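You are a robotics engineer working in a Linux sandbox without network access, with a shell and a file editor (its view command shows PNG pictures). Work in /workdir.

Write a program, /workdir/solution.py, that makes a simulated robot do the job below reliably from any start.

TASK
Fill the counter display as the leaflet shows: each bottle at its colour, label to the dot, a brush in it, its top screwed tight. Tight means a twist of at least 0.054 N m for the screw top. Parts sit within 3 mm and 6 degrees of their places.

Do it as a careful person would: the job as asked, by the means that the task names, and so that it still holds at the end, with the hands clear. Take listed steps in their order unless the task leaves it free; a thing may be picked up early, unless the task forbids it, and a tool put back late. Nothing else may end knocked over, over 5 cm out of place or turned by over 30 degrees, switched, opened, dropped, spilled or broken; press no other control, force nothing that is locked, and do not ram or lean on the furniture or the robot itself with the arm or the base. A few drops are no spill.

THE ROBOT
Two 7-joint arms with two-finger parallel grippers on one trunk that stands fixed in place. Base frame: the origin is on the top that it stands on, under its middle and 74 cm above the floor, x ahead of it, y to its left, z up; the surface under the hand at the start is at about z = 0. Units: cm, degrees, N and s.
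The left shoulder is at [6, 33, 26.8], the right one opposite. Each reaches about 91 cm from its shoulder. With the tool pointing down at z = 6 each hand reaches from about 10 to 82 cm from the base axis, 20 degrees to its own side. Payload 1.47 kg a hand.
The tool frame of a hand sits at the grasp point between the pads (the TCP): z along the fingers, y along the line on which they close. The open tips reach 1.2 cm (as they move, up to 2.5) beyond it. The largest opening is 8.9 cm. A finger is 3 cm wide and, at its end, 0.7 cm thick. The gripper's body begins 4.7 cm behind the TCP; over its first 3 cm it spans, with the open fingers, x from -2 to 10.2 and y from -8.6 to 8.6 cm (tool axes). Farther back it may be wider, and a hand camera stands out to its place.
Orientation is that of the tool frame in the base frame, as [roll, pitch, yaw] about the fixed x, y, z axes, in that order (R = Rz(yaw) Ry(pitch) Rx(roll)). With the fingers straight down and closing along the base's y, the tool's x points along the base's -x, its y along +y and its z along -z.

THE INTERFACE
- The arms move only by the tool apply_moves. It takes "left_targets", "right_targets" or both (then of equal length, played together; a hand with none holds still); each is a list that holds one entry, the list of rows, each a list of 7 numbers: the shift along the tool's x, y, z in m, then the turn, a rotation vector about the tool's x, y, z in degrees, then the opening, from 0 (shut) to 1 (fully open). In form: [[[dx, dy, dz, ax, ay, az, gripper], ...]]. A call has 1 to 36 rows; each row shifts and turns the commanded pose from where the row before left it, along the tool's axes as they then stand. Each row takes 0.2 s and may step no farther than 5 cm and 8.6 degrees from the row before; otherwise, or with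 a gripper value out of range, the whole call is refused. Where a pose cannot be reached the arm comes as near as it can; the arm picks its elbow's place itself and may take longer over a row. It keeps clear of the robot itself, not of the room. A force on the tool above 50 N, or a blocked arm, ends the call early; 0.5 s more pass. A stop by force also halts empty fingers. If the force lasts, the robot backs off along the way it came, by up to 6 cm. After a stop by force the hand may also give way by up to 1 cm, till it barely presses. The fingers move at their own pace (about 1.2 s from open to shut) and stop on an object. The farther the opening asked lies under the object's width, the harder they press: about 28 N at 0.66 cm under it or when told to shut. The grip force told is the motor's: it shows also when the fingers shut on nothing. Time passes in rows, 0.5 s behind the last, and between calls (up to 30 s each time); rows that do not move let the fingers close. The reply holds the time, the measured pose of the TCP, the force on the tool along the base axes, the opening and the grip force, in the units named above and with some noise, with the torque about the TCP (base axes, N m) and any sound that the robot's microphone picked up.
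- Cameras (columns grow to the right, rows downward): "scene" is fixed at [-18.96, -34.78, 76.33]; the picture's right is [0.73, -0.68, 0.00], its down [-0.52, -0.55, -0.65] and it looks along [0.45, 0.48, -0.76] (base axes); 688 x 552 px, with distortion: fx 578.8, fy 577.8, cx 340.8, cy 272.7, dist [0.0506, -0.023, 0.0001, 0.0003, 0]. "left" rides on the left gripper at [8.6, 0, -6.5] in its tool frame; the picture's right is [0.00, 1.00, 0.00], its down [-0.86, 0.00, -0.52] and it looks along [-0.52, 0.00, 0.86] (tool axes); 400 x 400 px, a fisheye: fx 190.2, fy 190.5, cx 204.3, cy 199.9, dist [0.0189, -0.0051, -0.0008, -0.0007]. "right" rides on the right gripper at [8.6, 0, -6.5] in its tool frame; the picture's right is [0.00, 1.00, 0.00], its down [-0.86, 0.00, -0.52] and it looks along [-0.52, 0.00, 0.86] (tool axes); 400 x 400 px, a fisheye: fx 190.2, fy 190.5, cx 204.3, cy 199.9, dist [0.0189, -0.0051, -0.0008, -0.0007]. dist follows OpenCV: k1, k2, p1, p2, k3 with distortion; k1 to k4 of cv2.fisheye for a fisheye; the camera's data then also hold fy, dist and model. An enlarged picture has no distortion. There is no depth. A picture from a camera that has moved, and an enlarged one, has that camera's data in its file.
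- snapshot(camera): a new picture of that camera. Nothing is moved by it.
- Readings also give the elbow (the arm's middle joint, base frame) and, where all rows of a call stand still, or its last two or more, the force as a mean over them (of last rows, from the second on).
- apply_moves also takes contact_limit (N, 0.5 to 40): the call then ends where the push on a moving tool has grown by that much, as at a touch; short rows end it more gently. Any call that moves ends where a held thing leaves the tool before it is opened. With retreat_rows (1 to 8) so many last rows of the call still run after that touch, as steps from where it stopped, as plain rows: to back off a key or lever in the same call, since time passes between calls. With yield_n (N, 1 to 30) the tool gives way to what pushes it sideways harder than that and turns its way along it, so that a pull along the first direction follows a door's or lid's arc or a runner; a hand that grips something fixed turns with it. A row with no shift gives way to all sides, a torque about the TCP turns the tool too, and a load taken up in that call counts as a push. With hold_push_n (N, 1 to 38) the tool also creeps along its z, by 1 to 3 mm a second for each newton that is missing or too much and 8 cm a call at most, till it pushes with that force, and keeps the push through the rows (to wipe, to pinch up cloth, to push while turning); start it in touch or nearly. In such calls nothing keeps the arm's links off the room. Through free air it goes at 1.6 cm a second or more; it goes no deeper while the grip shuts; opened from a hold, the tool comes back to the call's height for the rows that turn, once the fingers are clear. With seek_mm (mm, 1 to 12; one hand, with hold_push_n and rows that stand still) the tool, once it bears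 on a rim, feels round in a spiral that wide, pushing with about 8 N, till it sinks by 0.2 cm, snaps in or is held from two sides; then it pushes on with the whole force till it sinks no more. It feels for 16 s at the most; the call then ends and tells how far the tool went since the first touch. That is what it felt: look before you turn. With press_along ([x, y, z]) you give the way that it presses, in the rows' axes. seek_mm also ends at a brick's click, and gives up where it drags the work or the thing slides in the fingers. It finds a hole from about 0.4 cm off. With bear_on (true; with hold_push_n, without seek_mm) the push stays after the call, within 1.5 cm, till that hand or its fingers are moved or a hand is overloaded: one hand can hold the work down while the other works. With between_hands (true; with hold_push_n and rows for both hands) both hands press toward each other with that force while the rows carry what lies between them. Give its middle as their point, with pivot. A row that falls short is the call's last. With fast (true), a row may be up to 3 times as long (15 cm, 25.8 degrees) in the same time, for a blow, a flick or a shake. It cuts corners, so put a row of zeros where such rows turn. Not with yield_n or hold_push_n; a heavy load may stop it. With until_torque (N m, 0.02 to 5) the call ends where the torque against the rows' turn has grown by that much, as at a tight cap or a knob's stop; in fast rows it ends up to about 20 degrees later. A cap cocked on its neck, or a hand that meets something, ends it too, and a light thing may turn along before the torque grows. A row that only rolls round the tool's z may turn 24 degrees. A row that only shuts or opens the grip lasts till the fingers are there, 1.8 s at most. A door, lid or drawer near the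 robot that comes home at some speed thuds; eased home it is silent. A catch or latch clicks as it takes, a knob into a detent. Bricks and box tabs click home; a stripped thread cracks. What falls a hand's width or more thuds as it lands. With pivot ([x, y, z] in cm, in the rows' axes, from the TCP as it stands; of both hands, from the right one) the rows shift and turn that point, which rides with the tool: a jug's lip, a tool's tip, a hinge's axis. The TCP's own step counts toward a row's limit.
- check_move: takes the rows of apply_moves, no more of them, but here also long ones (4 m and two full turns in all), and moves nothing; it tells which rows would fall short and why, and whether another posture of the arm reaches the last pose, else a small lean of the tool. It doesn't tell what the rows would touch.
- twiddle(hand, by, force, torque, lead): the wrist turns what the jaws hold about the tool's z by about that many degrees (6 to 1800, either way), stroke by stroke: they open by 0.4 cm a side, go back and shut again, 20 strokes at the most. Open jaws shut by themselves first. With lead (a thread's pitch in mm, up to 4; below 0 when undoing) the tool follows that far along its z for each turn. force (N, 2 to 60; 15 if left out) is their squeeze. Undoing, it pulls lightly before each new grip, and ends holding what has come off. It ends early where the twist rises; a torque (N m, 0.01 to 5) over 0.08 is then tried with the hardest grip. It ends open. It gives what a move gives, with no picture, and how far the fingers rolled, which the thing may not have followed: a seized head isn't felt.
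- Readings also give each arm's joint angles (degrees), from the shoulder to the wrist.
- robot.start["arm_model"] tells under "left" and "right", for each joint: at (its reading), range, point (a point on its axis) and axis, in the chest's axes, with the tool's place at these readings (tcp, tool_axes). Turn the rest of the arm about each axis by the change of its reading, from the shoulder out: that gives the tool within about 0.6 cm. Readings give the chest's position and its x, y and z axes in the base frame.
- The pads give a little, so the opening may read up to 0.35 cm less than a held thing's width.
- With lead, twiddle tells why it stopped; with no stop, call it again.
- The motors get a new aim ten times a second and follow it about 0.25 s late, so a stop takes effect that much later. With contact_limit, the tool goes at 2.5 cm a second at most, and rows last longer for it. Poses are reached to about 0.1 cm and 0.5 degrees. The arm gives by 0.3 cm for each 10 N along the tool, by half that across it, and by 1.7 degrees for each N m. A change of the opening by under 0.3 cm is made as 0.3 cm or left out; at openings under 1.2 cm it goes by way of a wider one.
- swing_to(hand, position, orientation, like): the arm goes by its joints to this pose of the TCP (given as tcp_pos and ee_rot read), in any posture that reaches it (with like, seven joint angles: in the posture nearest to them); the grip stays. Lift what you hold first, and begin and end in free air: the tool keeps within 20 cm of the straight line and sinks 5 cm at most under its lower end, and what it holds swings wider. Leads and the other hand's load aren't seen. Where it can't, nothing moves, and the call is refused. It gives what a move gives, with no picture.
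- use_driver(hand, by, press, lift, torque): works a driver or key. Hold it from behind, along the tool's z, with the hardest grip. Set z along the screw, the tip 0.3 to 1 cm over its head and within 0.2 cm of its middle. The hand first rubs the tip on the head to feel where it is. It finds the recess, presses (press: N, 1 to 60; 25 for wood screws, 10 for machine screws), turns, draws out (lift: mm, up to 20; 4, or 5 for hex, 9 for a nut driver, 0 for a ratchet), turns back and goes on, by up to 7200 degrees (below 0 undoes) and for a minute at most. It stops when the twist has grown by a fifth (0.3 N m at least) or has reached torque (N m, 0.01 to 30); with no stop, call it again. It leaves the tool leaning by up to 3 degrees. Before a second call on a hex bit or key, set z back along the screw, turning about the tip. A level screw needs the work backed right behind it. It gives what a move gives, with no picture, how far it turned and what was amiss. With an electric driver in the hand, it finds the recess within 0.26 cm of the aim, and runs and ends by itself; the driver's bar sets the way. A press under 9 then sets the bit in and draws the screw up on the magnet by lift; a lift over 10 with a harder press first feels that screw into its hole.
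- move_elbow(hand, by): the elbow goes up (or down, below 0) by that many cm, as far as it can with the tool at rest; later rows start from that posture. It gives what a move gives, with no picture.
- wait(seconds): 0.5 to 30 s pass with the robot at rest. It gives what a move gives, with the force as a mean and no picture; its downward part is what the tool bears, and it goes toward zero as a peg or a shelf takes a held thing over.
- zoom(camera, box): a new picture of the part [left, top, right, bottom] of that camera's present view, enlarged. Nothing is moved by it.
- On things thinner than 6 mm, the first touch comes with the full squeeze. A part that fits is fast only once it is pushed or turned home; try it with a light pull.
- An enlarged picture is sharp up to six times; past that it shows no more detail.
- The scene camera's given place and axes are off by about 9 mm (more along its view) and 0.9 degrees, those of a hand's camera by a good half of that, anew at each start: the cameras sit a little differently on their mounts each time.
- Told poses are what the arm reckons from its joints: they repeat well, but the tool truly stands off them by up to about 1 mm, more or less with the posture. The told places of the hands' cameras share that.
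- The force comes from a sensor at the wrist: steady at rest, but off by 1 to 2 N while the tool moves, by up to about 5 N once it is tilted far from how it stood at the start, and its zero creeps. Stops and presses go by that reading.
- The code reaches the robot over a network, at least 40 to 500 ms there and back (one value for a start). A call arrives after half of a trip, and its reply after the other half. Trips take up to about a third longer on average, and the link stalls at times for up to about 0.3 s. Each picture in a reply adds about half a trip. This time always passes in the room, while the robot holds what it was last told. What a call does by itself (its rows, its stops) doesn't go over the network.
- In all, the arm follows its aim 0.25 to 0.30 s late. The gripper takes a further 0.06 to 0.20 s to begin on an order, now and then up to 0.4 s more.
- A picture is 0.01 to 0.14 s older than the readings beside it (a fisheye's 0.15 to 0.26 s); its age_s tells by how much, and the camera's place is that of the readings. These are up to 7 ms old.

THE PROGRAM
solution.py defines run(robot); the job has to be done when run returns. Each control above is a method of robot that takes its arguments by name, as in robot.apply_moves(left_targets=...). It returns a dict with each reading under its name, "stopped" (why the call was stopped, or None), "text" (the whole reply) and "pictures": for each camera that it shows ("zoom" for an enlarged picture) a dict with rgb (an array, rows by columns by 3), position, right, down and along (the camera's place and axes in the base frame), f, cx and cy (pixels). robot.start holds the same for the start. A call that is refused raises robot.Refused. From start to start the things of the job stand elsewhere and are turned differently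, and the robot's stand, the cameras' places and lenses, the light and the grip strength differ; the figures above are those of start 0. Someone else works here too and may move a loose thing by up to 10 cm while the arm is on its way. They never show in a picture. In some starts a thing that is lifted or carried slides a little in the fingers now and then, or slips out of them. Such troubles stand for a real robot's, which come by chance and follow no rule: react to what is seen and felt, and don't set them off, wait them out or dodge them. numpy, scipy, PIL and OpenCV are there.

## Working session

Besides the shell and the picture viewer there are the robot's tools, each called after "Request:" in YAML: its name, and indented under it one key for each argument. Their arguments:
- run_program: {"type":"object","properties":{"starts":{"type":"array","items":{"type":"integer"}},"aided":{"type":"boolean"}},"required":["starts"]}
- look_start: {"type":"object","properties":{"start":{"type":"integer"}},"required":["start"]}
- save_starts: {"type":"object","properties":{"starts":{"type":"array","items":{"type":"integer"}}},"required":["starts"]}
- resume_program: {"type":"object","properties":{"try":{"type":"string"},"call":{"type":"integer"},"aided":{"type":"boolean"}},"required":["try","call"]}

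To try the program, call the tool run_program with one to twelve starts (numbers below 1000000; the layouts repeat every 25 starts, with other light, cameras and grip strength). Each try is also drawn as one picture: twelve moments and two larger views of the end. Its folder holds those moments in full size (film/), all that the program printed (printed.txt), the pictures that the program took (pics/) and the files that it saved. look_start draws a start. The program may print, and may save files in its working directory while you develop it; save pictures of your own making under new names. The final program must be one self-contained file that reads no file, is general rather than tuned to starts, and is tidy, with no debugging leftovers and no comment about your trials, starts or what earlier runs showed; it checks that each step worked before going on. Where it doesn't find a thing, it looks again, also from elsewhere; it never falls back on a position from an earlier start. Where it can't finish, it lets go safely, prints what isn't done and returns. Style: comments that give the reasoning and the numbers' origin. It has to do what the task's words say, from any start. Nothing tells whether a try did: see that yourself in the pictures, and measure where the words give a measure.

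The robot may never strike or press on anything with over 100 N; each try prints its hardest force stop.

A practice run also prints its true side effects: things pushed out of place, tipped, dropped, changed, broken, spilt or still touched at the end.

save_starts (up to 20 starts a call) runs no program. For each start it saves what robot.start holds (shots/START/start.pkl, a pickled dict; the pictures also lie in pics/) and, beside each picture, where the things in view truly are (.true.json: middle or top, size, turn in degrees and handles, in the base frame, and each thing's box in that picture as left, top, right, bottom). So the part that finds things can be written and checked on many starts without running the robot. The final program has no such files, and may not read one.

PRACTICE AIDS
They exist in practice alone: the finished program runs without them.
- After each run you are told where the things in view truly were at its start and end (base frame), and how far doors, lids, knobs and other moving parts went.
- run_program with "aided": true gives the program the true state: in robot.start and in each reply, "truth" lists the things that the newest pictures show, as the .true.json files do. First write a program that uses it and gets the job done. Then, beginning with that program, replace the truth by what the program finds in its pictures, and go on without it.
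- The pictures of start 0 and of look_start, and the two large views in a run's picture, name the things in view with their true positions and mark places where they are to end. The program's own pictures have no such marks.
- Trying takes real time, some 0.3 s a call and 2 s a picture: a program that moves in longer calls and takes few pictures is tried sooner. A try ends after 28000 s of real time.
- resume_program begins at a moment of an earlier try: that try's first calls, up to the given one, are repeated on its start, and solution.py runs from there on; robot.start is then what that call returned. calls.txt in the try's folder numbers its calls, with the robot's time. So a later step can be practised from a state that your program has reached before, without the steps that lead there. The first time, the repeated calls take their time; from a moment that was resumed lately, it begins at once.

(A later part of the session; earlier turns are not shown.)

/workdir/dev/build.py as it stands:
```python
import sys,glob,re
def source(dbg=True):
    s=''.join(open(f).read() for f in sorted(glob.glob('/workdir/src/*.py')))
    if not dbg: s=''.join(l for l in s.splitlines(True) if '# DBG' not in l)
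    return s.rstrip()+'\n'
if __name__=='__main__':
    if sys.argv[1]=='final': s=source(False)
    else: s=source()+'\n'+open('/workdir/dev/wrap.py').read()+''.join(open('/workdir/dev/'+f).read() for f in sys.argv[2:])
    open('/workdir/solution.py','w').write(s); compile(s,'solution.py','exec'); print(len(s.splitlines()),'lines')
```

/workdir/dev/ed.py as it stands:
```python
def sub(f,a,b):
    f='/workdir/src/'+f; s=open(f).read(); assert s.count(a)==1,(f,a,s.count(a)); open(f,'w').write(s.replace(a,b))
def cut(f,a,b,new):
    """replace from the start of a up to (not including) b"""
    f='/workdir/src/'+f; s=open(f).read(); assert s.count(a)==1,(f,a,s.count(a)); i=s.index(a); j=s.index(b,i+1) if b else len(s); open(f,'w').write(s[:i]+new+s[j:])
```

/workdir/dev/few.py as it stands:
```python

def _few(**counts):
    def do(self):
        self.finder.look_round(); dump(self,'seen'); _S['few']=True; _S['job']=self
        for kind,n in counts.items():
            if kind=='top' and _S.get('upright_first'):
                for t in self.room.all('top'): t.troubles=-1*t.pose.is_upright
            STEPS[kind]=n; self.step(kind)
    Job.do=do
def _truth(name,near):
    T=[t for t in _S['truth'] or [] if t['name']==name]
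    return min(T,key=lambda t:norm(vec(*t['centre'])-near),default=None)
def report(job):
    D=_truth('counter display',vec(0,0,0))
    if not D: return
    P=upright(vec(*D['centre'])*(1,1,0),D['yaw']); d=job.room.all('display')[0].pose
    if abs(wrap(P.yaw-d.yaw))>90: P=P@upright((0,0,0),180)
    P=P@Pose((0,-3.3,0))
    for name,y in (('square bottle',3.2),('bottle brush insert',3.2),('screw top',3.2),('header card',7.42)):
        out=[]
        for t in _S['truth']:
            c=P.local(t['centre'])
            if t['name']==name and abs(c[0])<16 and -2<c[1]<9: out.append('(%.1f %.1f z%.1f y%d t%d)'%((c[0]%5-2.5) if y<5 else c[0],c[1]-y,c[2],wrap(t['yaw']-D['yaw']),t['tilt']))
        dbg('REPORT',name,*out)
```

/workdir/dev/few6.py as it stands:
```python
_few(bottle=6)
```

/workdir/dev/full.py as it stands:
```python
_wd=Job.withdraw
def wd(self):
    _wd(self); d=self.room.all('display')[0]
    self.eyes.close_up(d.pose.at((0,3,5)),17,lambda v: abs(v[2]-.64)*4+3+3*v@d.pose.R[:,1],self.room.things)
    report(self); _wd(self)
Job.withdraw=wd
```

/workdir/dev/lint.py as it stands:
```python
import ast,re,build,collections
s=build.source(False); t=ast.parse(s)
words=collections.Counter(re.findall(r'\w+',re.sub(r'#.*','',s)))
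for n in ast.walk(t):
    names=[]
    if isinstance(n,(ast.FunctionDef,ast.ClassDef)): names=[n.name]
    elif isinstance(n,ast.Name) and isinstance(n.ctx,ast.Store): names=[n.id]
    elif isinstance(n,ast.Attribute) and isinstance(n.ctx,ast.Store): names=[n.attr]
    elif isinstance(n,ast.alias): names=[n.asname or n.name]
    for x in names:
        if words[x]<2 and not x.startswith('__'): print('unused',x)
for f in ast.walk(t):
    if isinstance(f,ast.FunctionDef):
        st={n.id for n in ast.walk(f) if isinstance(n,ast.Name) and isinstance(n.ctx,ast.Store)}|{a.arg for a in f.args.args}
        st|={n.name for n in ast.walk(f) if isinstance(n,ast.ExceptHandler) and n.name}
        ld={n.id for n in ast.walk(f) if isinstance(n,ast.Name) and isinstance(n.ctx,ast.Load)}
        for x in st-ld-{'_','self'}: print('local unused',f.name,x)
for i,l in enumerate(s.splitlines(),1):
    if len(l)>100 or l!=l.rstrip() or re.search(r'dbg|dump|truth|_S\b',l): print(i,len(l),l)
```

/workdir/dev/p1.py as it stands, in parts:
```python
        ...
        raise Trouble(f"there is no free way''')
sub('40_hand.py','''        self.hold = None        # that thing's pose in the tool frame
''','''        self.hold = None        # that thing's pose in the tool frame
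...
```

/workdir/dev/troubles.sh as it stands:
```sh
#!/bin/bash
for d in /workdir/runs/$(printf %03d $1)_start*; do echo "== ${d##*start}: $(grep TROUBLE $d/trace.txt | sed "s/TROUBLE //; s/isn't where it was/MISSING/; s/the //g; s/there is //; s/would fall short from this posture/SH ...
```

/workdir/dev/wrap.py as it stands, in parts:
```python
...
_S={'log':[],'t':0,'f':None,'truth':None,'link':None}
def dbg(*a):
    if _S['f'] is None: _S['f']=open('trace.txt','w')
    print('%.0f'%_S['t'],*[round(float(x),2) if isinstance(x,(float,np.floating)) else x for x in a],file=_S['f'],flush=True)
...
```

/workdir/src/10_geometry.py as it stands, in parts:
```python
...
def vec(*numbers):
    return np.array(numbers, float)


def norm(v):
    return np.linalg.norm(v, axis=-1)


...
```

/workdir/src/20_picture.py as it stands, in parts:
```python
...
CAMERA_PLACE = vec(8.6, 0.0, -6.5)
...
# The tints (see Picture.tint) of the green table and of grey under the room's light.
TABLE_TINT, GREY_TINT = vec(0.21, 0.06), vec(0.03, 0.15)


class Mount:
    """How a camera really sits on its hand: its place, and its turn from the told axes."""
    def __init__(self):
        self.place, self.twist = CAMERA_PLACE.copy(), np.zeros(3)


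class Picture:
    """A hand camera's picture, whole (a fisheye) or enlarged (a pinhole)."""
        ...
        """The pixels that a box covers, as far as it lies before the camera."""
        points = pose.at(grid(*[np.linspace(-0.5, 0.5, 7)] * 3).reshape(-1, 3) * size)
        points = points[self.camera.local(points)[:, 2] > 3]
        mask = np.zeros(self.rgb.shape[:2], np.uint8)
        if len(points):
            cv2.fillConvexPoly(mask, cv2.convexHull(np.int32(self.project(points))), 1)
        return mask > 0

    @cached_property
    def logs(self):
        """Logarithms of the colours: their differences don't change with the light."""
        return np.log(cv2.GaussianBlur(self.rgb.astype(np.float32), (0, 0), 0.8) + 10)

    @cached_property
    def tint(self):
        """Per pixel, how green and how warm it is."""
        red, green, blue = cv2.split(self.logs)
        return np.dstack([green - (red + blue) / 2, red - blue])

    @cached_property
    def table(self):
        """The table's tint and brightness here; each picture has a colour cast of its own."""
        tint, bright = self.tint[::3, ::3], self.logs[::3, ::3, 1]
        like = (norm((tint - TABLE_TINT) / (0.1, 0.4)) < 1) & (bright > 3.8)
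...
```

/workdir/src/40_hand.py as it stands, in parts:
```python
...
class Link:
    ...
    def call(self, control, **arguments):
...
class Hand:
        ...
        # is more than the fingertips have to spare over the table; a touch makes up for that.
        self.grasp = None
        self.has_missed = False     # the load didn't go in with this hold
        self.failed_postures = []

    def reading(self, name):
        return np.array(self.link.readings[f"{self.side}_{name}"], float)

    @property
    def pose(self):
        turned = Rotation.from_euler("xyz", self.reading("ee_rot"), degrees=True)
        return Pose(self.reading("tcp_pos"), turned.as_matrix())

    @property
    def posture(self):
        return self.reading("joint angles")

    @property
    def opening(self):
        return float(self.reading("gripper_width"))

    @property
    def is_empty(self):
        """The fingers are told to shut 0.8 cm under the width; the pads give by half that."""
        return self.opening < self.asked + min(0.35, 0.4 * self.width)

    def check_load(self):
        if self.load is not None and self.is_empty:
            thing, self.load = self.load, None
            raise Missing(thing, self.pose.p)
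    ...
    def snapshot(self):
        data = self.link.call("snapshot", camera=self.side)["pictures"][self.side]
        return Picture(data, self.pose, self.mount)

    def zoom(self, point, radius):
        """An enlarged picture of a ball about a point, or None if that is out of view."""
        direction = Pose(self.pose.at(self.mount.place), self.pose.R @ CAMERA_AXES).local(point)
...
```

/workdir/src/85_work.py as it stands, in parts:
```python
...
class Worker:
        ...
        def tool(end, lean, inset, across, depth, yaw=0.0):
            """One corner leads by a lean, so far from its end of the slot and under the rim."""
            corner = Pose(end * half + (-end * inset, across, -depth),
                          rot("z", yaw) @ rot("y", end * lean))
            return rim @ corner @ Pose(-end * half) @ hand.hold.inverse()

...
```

```bash
cd /workdir/dev; cat > e1.py <<'EOF'
from ed import *
sub('20_picture.py','''TABLE_TINT, GREY_TINT = vec(0.21, 0.06), vec(0.03, 0.15)
''','''TABLE_TINT, GREY_TINT = vec(0.21, 0.06), vec(0.03, 0.15)
# Whatever a camera's colour cast, the table's tint is this much over that of the gripper.
TABLE_OVER_GRIPPER = vec(0.18, -0.12)
''')
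sub('20_picture.py','''        self.place, self.twist = CAMERA_PLACE.copy(), np.zeros(3)
''','''        self.place, self.twist = CAMERA_PLACE.copy(), np.zeros(3)
        self.table_tint = TABLE_TINT    # roughly, with this camera's colour cast
''')
sub('20_picture.py','''    @cached_property
    def table(self):
        """The table's tint and brightness here; each picture has a colour cast of its own."""
        tint, bright = self.tint[::3, ::3], self.logs[::3, ::3, 1]
        like = (norm((tint - TABLE_TINT) / (0.1, 0.4)) < 1) & (bright > 3.8)
        if like.mean() < 0.02:
            return TABLE_TINT, float(np.median(bright))
''','''    @property
    def gripper_tint(self):
        """The gripper's grey body fills the lower edge of every whole picture."""
        middle = int(self.middle[0])
        return np.median(self.tint[-35:-10, middle - 30:middle + 30], axis=(0, 1))

    @cached_property
    def table(self):
        """The table's tint and brightness in this picture."""
        tint, bright = self.tint[::3, ::3], self.logs[::3, ::3, 1]
        like = (norm((tint - self.mount.table_tint) / (0.1, 0.4)) < 1) & (bright > 3.8)
        if like.mean() < 0.02:
            return self.mount.table_tint, float(np.median(bright))
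''')
sub('40_hand.py','''        data = self.link.call("snapshot", camera=self.side)["pictures"][self.side]
        return Picture(data, self.pose, self.mount)
''','''        data = self.link.call("snapshot", camera=self.side)["pictures"][self.side]
        picture = Picture(data, self.pose, self.mount)
        self.mount.table_tint = picture.gripper_tint + TABLE_OVER_GRIPPER
        return picture
''')
EOF
python3 e1.py; cat > cast.py <<'EOF'
# artificial camera casts, chosen by the start's own numbers
_pi=Picture.__init__
def _cast_init(self,data,tool,mount):
    G=_S.setdefault('gains',{})
    if id(mount) not in G:
        rng=np.random.default_rng(int(abs(tool.p[0]*1000+tool.p[1]*77))); w=rng.choice([-0.45,0.45]); g=rng.uniform(-0.07,0.07)
        G[id(mount)]=np.exp([w/2,g,-w/2])*rng.choice([0.75,1,1.15]); dbg('CAST',G[id(mount)])
    _pi(self,dict(data,rgb=np.uint8(np.clip(data['rgb']*G[id(mount)],0,255))),tool,mount)
Picture.__init__=_cast_init
EOF
python3 build.py dev few.py full.py; python3 lint.py
```

```text
3267 lines
unused run
```

Request:
run_program:
  starts: [509,163]
  aided: true

```text
start 509: the program ran to its end; ended at 1882 s after 1137 calls; force stops 0; side effects: none; picture: runs/071_start509/film.png
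truly, at the start (base frame, cm): counter display middle [26.6, 13.7, 1.1], turned -175.0 degrees; square bottle middle [9.0, 47.4, 2.5], turned -142.0 degrees; bottle brush insert middle [17.9, -3.4, 3.4], turned -98.0 degrees; square bottle middle [8.8, -16.9, 2.5], turned 126.0 degrees; bottle brush insert middle [17.4, -6.9, 3.4], turned -98.0 degrees; square bottle middle [26.7, 54.5, 2.5], turned 155.0 degrees; bottle brush insert middle [16.9, -10.4, 3.4], turned -98.0 degrees; square bottle middle [16.1, 43.0, 2.5], turned -147.0 degrees; bottle brush insert middle [21.9, -4.0, 3.4], turned -98.0 degrees; square bottle middle [37.5, 58.7, 2.5], turned -118.0 degrees; bottle brush insert middle [21.4, -7.5, 3.4], turned -98.0 degrees; square bottle middle [28.9, -23.4, 2.5], turned -4.0 degrees; bottle brush insert middle [20.9, -10.9, 3.4], turned -98.0 degrees; header card middle [37.7, -7.7, 6.1], turned -109.0 degrees; screw top middle [2.5, 21.8, 1.0], turned -158.0 degrees; screw top middle [34.9, 40.0, 1.0], turned -151.0 degrees
truly, at the end (base frame, cm): counter display middle [26.6, 13.7, 1.1], turned -175.0 degrees; square bottle middle [39.1, 14.6, 3.7], turned -175.0 degrees; square bottle middle [34.1, 14.2, 3.7], turned -175.0 degrees; square bottle middle [29.1, 13.8, 3.7], turned -175.0 degrees; bottle brush insert middle [14.1, 12.6, 4.5], turned -85.0 degrees; square bottle middle [24.1, 13.4, 3.7], turned -175.0 degrees; square bottle middle [19.1, 13.0, 3.7], turned -175.0 degrees; square bottle middle [14.1, 12.6, 3.7], turned -175.0 degrees; header card middle [26.9, 9.4, 6.3], turned -176.0 degrees; screw top middle [14.1, 12.6, 6.7], turned -106.0 degrees; screw top middle [29.1, 13.8, 6.7], turned -97.0 degrees; screw top middle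 [34.1, 14.2, 6.7], turned -71.0 degrees; screw top middle [19.1, 13.0, 6.7], turned -111.0 degrees; screw top middle [39.1, 14.6, 6.7], turned -95.0 degrees; screw top middle [24.1, 13.4, 6.7], turned -84.0 degrees
The display is filled.

start 163: the program ran to its end; ended at 1869 s after 1181 calls; force stops 0; side effects: none; picture: runs/071_start163/film.png
truly, at the start (base frame, cm): counter display middle [23.2, -0.6, 1.1], turned -85.0 degrees; bottle brush insert middle [22.5, -21.0, 3.4], turned -99.0 degrees; square bottle middle [9.7, -12.7, 2.5], turned 169.0 degrees; bottle brush insert middle [22.0, -24.5, 3.4], turned -99.0 degrees; square bottle middle [14.5, 27.6, 2.5], turned -159.0 degrees; bottle brush insert middle [21.4, -27.9, 3.4], turned -99.0 degrees; square bottle middle [21.1, 33.4, 2.5], turned -99.0 degrees; bottle brush insert middle [26.5, -21.6, 3.4], turned -99.0 degrees; bottle brush insert middle [25.9, -25.1, 3.4], turned -99.0 degrees; square bottle middle [25.1, -36.4, 2.5], turned -23.0 degrees; bottle brush insert middle [25.4, -28.6, 3.4], turned -99.0 degrees; header card middle [35.6, -29.7, 6.1], turned -88.0 degrees; screw top middle [12.5, 10.0, 1.0], turned 140.0 degrees; screw top middle [12.5, 21.7, 1.7], turned -62.0 degrees; screw top middle [19.3, 21.4, 1.7], turned -123.0 degrees; screw top middle [31.2, 21.8, 1.0], turned 70.0 degrees
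truly, at the end (base frame, cm): counter display middle [23.2, -0.6, 1.1], turned -85.0 degrees; square bottle middle [22.1, 11.8, 3.7], turned -84.0 degrees; bottle brush insert middle [22.1, 11.8, 4.5], turned -116.0 degrees; square bottle middle [22.6, 6.8, 3.7], turned -84.0 degrees; bottle brush insert middle [23.0, 1.9, 4.5], turned -114.0 degrees; square bottle middle [23.0, 1.8, 3.7], turned -84.0 degrees; bottle brush insert middle [23.9, -8.1, 4.5], turned -146.0 degrees; square bottle middle [23.4, -3.1, 3.7], turned -84.0 degrees; bottle brush insert middle [22.5, 6.9, 4.5], turned -116.0 degrees; square bottle middle [23.9, -8.1, 3.7], turned -84.0 degrees; bottle brush insert middle [23.5, -3.1, 4.5], turned -115.0 degrees; square bottle middle [24.4, -13.1, 3.7], turned -84.0 degrees; bottle brush insert middle [24.3, -13.1, 4.5], turned -147.0 degrees; header card middle [27.4, -0.2, 6.3], turned -85.0 degrees; screw top middle [22.1, 11.8, 6.7], turned -174.0 degrees; screw top middle [23.0, 1.8, 6.7], turned -111.0 degrees
The display is filled.
```

```bash
cd /workdir/dev; W=200 ./troubles.sh 71; grep REPORT ../runs/071*/trace.txt | cut -c1-260; python3 build.py dev few.py full.py few6.py cast.py
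```

```text
== 163: 216 a bottle MISSING;1009 a top MISSING;
== 509: 442 a bottle MISSING;882 top meets no brush's head;
../runs/071_start163/trace.txt:1865 REPORT square bottle (0.1 0.1 z3.7 y1 t0) (0.1 0.1 z3.7 y1 t0) (0.1 0.1 z3.7 y1 t0) (0.0 0.1 z3.7 y1 t0) (0.0 0.1 z3.7 y1 t0) (0.1 0.2 z3.7 y1 t0)
../runs/071_start163/trace.txt:1865 REPORT bottle brush insert (0.1 0.1 z4.5 y-31 t0) (-0.0 0.1 z4.5 y-29 t0) (0.0 0.1 z4.5 y-61 t0) (-0.0 0.1 z4.5 y-31 t0) (0.0 0.2 z4.5 y-30 t0) (0.0 0.1 z4.5 y-62 t0)
../runs/071_start163/trace.txt:1865 REPORT screw top (0.1 0.1 z6.7 y-89 t0) (0.1 0.1 z6.7 y-26 t0)
../runs/071_start163/trace.txt:1865 REPORT header card (-0.0 0.1 z6.3 y0 t0)
../runs/071_start509/trace.txt:1877 REPORT square bottle (-0.0 0.3 z3.7 y0 t0) (-0.0 0.3 z3.7 y0 t0) (0.0 0.2 z3.7 y0 t0) (0.0 0.2 z3.7 y0 t0) (0.0 0.1 z3.7 y0 t0) (0.0 0.1 z3.7 y0 t0)
../runs/071_start509/trace.txt:1877 REPORT bottle brush insert (0.1 0.2 z4.5 y152 t0) (0.0 0.2 z4.5 y91 t0) (0.0 0.1 z4.5 y90 t0) (-0.0 0.3 z4.5 y121 t0) (-0.0 0.1 z4.5 y122 t0) (0.0 0.1 z4.5 y150 t0)
../runs/071_start509/trace.txt:1877 REPORT screw top (0.0 0.1 z6.7 y69 t0) (0.0 0.2 z6.7 y78 t0)
../runs/071_start509/trace.txt:1877 REPORT header card (0.1 0.2 z6.3 y-1 t0)
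3277 lines
```

Request:
run_program:
  starts: [512,513,514,515]
  aided: true

```text
start 512: the program ran to its end; ended at 558 s after 398 calls; force stops 0; side effects: none; picture: runs/072_start512/film.png
truly, at the start (base frame, cm): counter display middle [23.5, -20.0, 1.1], turned -90.0 degrees; square bottle middle [7.1, 17.1, 2.5], turned -156.0 degrees; square bottle middle [24.9, -59.2, 2.5], turned 70.0 degrees; square bottle middle [26.8, 12.1, 2.5], turned 7.0 degrees; square bottle middle [10.4, 2.6, 2.5], turned 124.0 degrees; bottle brush insert middle [25.1, -42.4, 3.4], turned -97.0 degrees; square bottle middle [28.6, 19.6, 2.5], turned 153.0 degrees; square bottle middle [17.2, -57.9, 2.5], turned -37.0 degrees; header card middle [31.9, -47.7, 6.1], turned -91.0 degrees; screw top middle [11.5, -9.1, 1.0], turned 104.0 degrees; screw top middle [18.1, 0.5, 1.0], turned 141.0 degrees; screw top middle [27.5, 4.3, 1.7], turned -102.0 degrees; screw top middle [15.9, 8.0, 1.0], turned 150.0 degrees; screw top middle [32.7, -15.8, 1.0], turned -111.0 degrees; screw top middle [33.6, 2.5, 1.0], turned 117.0 degrees; bottling leaflet middle [59.0, -23.5, 13.3], turned -92.0 degrees
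truly, at the end (base frame, cm): counter display middle [23.5, -20.0, 1.1], turned -90.0 degrees; square bottle middle [23.5, -7.4, 3.7], turned -90.0 degrees; bottle brush insert middle [21.2, -41.9, 3.4], turned -97.0 degrees; square bottle middle [23.5, -12.4, 3.7], turned -90.0 degrees; bottle brush insert middle [20.7, -45.4, 3.4], turned -97.0 degrees; square bottle middle [23.5, -17.5, 3.7], turned -90.0 degrees; bottle brush insert middle [20.3, -48.9, 3.4], turned -97.0 degrees; square bottle middle [23.6, -22.5, 3.7], turned -90.0 degrees; bottle brush insert middle [25.1, -42.4, 3.4], turned -97.0 degrees; square bottle middle [23.6, -27.4, 3.7], turned -90.0 degrees; bottle brush insert middle [24.7, -45.9, 3.4], turned -97.0 degrees; square bottle middle [23.5, -32.5, 3.7], turned -90.0 degrees; bottle brush insert middle [24.3, -49.3, 3.4], turned -97.0 degrees; header card middle [31.9, -47.7, 6.1], turned -91.0 degrees; screw top middle [11.5, -9.1, 1.0], turned 104.0 degrees; screw top middle [18.1, 0.5, 1.0], turned 141.0 degrees
The display is filled.

start 513: the program ran to its end; ended at 723 s after 552 calls; force stops 0; side effects: none; picture: runs/072_start513/film.png
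truly, at the start (base frame, cm): counter display middle [23.2, -0.6, 1.1], turned -85.0 degrees; square bottle middle [12.9, 40.9, 2.5], turned 80.0 degrees; bottle brush insert middle [22.5, -21.0, 3.4], turned -99.0 degrees; square bottle middle [9.7, -12.7, 2.5], turned 169.0 degrees; bottle brush insert middle [22.0, -24.5, 3.4], turned -99.0 degrees; square bottle middle [14.5, 27.6, 2.5], turned -159.0 degrees; bottle brush insert middle [21.4, -27.9, 3.4], turned -99.0 degrees; square bottle middle [21.1, 33.4, 2.5], turned -99.0 degrees; bottle brush insert middle [26.5, -21.6, 3.4], turned -99.0 degrees; square bottle middle [15.7, 34.8, 2.5], turned 4.0 degrees; bottle brush insert middle [25.9, -25.1, 3.4], turned -99.0 degrees; square bottle middle [25.1, -36.4, 2.5], turned -23.0 degrees; bottle brush insert middle [25.4, -28.6, 3.4], turned -99.0 degrees; header card middle [35.6, -29.7, 6.1], turned -88.0 degrees; screw top middle [12.5, 10.0, 1.0], turned 140.0 degrees; screw top middle [12.5, 21.7, 1.7], turned -62.0 degrees
truly, at the end (base frame, cm): counter display middle [23.2, -0.6, 1.1], turned -85.0 degrees; square bottle middle [22.1, 11.8, 3.7], turned -85.0 degrees; bottle brush insert middle [22.5, -21.0, 3.4], turned -99.0 degrees; square bottle middle [22.6, 6.8, 3.7], turned -84.0 degrees; bottle brush insert middle [22.0, -24.5, 3.4], turned -99.0 degrees; square bottle middle [23.0, 1.9, 3.7], turned -85.0 degrees; bottle brush insert middle [21.4, -27.9, 3.4], turned -99.0 degrees; square bottle middle [23.5, -3.2, 3.7], turned -85.0 degrees; bottle brush insert middle [26.5, -21.6, 3.4], turned -99.0 degrees; square bottle middle [23.9, -8.1, 3.7], turned -85.0 degrees; bottle brush insert middle [25.9, -25.1, 3.4], turned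 -99.0 degrees; square bottle middle [24.4, -13.1, 3.7], turned -86.0 degrees; bottle brush insert middle [25.4, -28.6, 3.4], turned -99.0 degrees; header card middle [35.6, -29.7, 6.1], turned -88.0 degrees; screw top middle [12.5, 10.0, 1.0], turned 140.0 degrees; screw top middle [12.5, 21.7, 1.7], turned -62.0 degrees
The display is filled.

start 514: the program ran to its end; ended at 614 s after 426 calls; force stops 0; side effects: none; picture: runs/072_start514/film.png
truly, at the start (base frame, cm): counter display middle [22.1, 13.4, 1.1], turned 9.0 degrees; square bottle middle [5.6, 62.4, 2.5], turned 84.0 degrees; bottle brush insert middle [22.6, 1.3, 3.4], turned -98.0 degrees; square bottle middle [12.3, -8.2, 2.5], turned -147.0 degrees; bottle brush insert middle [22.1, -2.1, 3.4], turned -98.0 degrees; square bottle middle [25.2, 55.0, 2.5], turned -147.0 degrees; bottle brush insert middle [21.6, -5.6, 3.4], turned -98.0 degrees; square bottle middle [9.4, 50.6, 2.5], turned 23.0 degrees; bottle brush insert middle [26.5, 0.8, 3.4], turned -98.0 degrees; square bottle middle [33.6, 60.5, 2.5], turned 178.0 degrees; bottle brush insert middle [26.0, -2.7, 3.4], turned -98.0 degrees; square bottle middle [25.1, -15.5, 2.5], turned -5.0 degrees; bottle brush insert middle [25.5, -6.2, 3.4], turned -98.0 degrees; header card middle [34.9, -9.4, 6.1], turned -104.0 degrees; screw top middle [31.9, 28.6, 1.0], turned 99.0 degrees; screw top middle [21.3, 41.3, 1.0], turned 96.0 degrees
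truly, at the end (base frame, cm): counter display middle [22.1, 13.4, 1.1], turned 9.0 degrees; square bottle middle [9.7, 11.4, 3.7], turned 9.0 degrees; bottle brush insert middle [22.6, 1.3, 3.4], turned -98.0 degrees; square bottle middle [14.7, 12.2, 3.7], turned 9.0 degrees; bottle brush insert middle [22.1, -2.1, 3.4], turned -98.0 degrees; square bottle middle [19.6, 13.0, 3.7], turned 9.0 degrees; bottle brush insert middle [21.6, -5.6, 3.4], turned -98.0 degrees; square bottle middle [24.5, 13.8, 3.7], turned 10.0 degrees; bottle brush insert middle [26.5, 0.8, 3.4], turned -98.0 degrees; square bottle middle [29.4, 14.6, 3.7], turned 9.0 degrees; bottle brush insert middle [26.0, -2.7, 3.4], turned -98.0 degrees; square bottle middle [34.4, 15.4, 3.7], turned 9.0 degrees; bottle brush insert middle [25.5, -6.2, 3.4], turned -98.0 degrees; header card middle [34.9, -9.4, 6.1], turned -104.0 degrees; screw top middle [31.9, 28.6, 1.0], turned 99.0 degrees; screw top middle [21.3, 41.3, 1.0], turned 96.0 degrees
The display is filled.

start 515: the program ran to its end; ended at 634 s after 457 calls; force stops 0; side effects: none; picture: runs/072_start515/film.png
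truly, at the start (base frame, cm): counter display middle [21.5, -21.1, 1.1], turned -90.0 degrees; square bottle middle [9.5, 18.5, 2.5], turned -177.0 degrees; bottle brush insert middle [22.7, -43.8, 3.4], turned -84.0 degrees; square bottle middle [15.8, -48.8, 2.5], turned 5.0 degrees; bottle brush insert middle [23.0, -47.3, 3.4], turned -84.0 degrees; square bottle middle [45.3, 8.0, 2.5], turned -140.0 degrees; bottle brush insert middle [23.4, -50.8, 3.4], turned -84.0 degrees; square bottle middle [21.7, 16.8, 2.5], turned -85.0 degrees; bottle brush insert middle [26.6, -43.4, 3.4], turned -84.0 degrees; square bottle middle [36.1, 11.0, 2.5], turned -144.0 degrees; bottle brush insert middle [27.0, -46.9, 3.4], turned -84.0 degrees; square bottle middle [20.6, -57.5, 2.5], turned -69.0 degrees; bottle brush insert middle [27.4, -50.4, 3.4], turned -84.0 degrees; header card middle [36.1, -46.5, 6.1], turned -84.0 degrees; screw top middle [6.5, -6.1, 1.0], turned 16.0 degrees; screw top middle [17.3, 0.0, 1.7], turned -120.0 degrees
truly, at the end (base frame, cm): counter display middle [21.5, -21.1, 1.1], turned -90.0 degrees; square bottle middle [21.5, -8.6, 3.7], turned -90.0 degrees; bottle brush insert middle [22.7, -43.8, 3.4], turned -84.0 degrees; square bottle middle [21.5, -13.5, 3.7], turned -90.0 degrees; bottle brush insert middle [23.0, -47.3, 3.4], turned -84.0 degrees; square bottle middle [21.6, -18.6, 3.7], turned -90.0 degrees; bottle brush insert middle [23.4, -50.8, 3.4], turned -84.0 degrees; square bottle middle [21.5, -23.6, 3.7], turned -90.0 degrees; bottle brush insert middle [26.6, -43.4, 3.4], turned -84.0 degrees; square bottle middle [21.5, -28.6, 3.7], turned -90.0 degrees; bottle brush insert middle [27.0, -46.9, 3.4],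 turned -84.0 degrees; square bottle middle [21.5, -33.6, 3.7], turned -90.0 degrees; bottle brush insert middle [27.4, -50.4, 3.4], turned -84.0 degrees; header card middle [36.1, -46.5, 6.1], turned -84.0 degrees; screw top middle [6.5, -6.1, 1.0], turned 16.0 degrees; screw top middle [17.3, 0.0, 1.7], turned -120.0 degrees
The display is filled.
```

```bash
cd /workdir/dev; grep -h CAST ../runs/072*/trace.txt; W=200 ./troubles.sh 72; python3 build.py final; python3 lint.py; cp -r ../src ../src_bak15; cp ../solution.py final_073.py
```

```text
1 CAST [1.25 1.03 0.8 ]
2 CAST [0.94 0.77 0.6 ]
1 CAST [0.8  0.95 1.25]
2 CAST [0.6  0.74 0.94]
1 CAST [0.8  1.   1.25]
2 CAST [0.92 1.15 1.44]
1 CAST [0.8  0.95 1.25]
2 CAST [0.6  0.73 0.94]
== 512: 
== 513: 447 a bottle MISSING;611,666,
== 514: 347 a bottle MISSING;
== 515: 553 a bottle MISSING;
3126 lines
unused run
```

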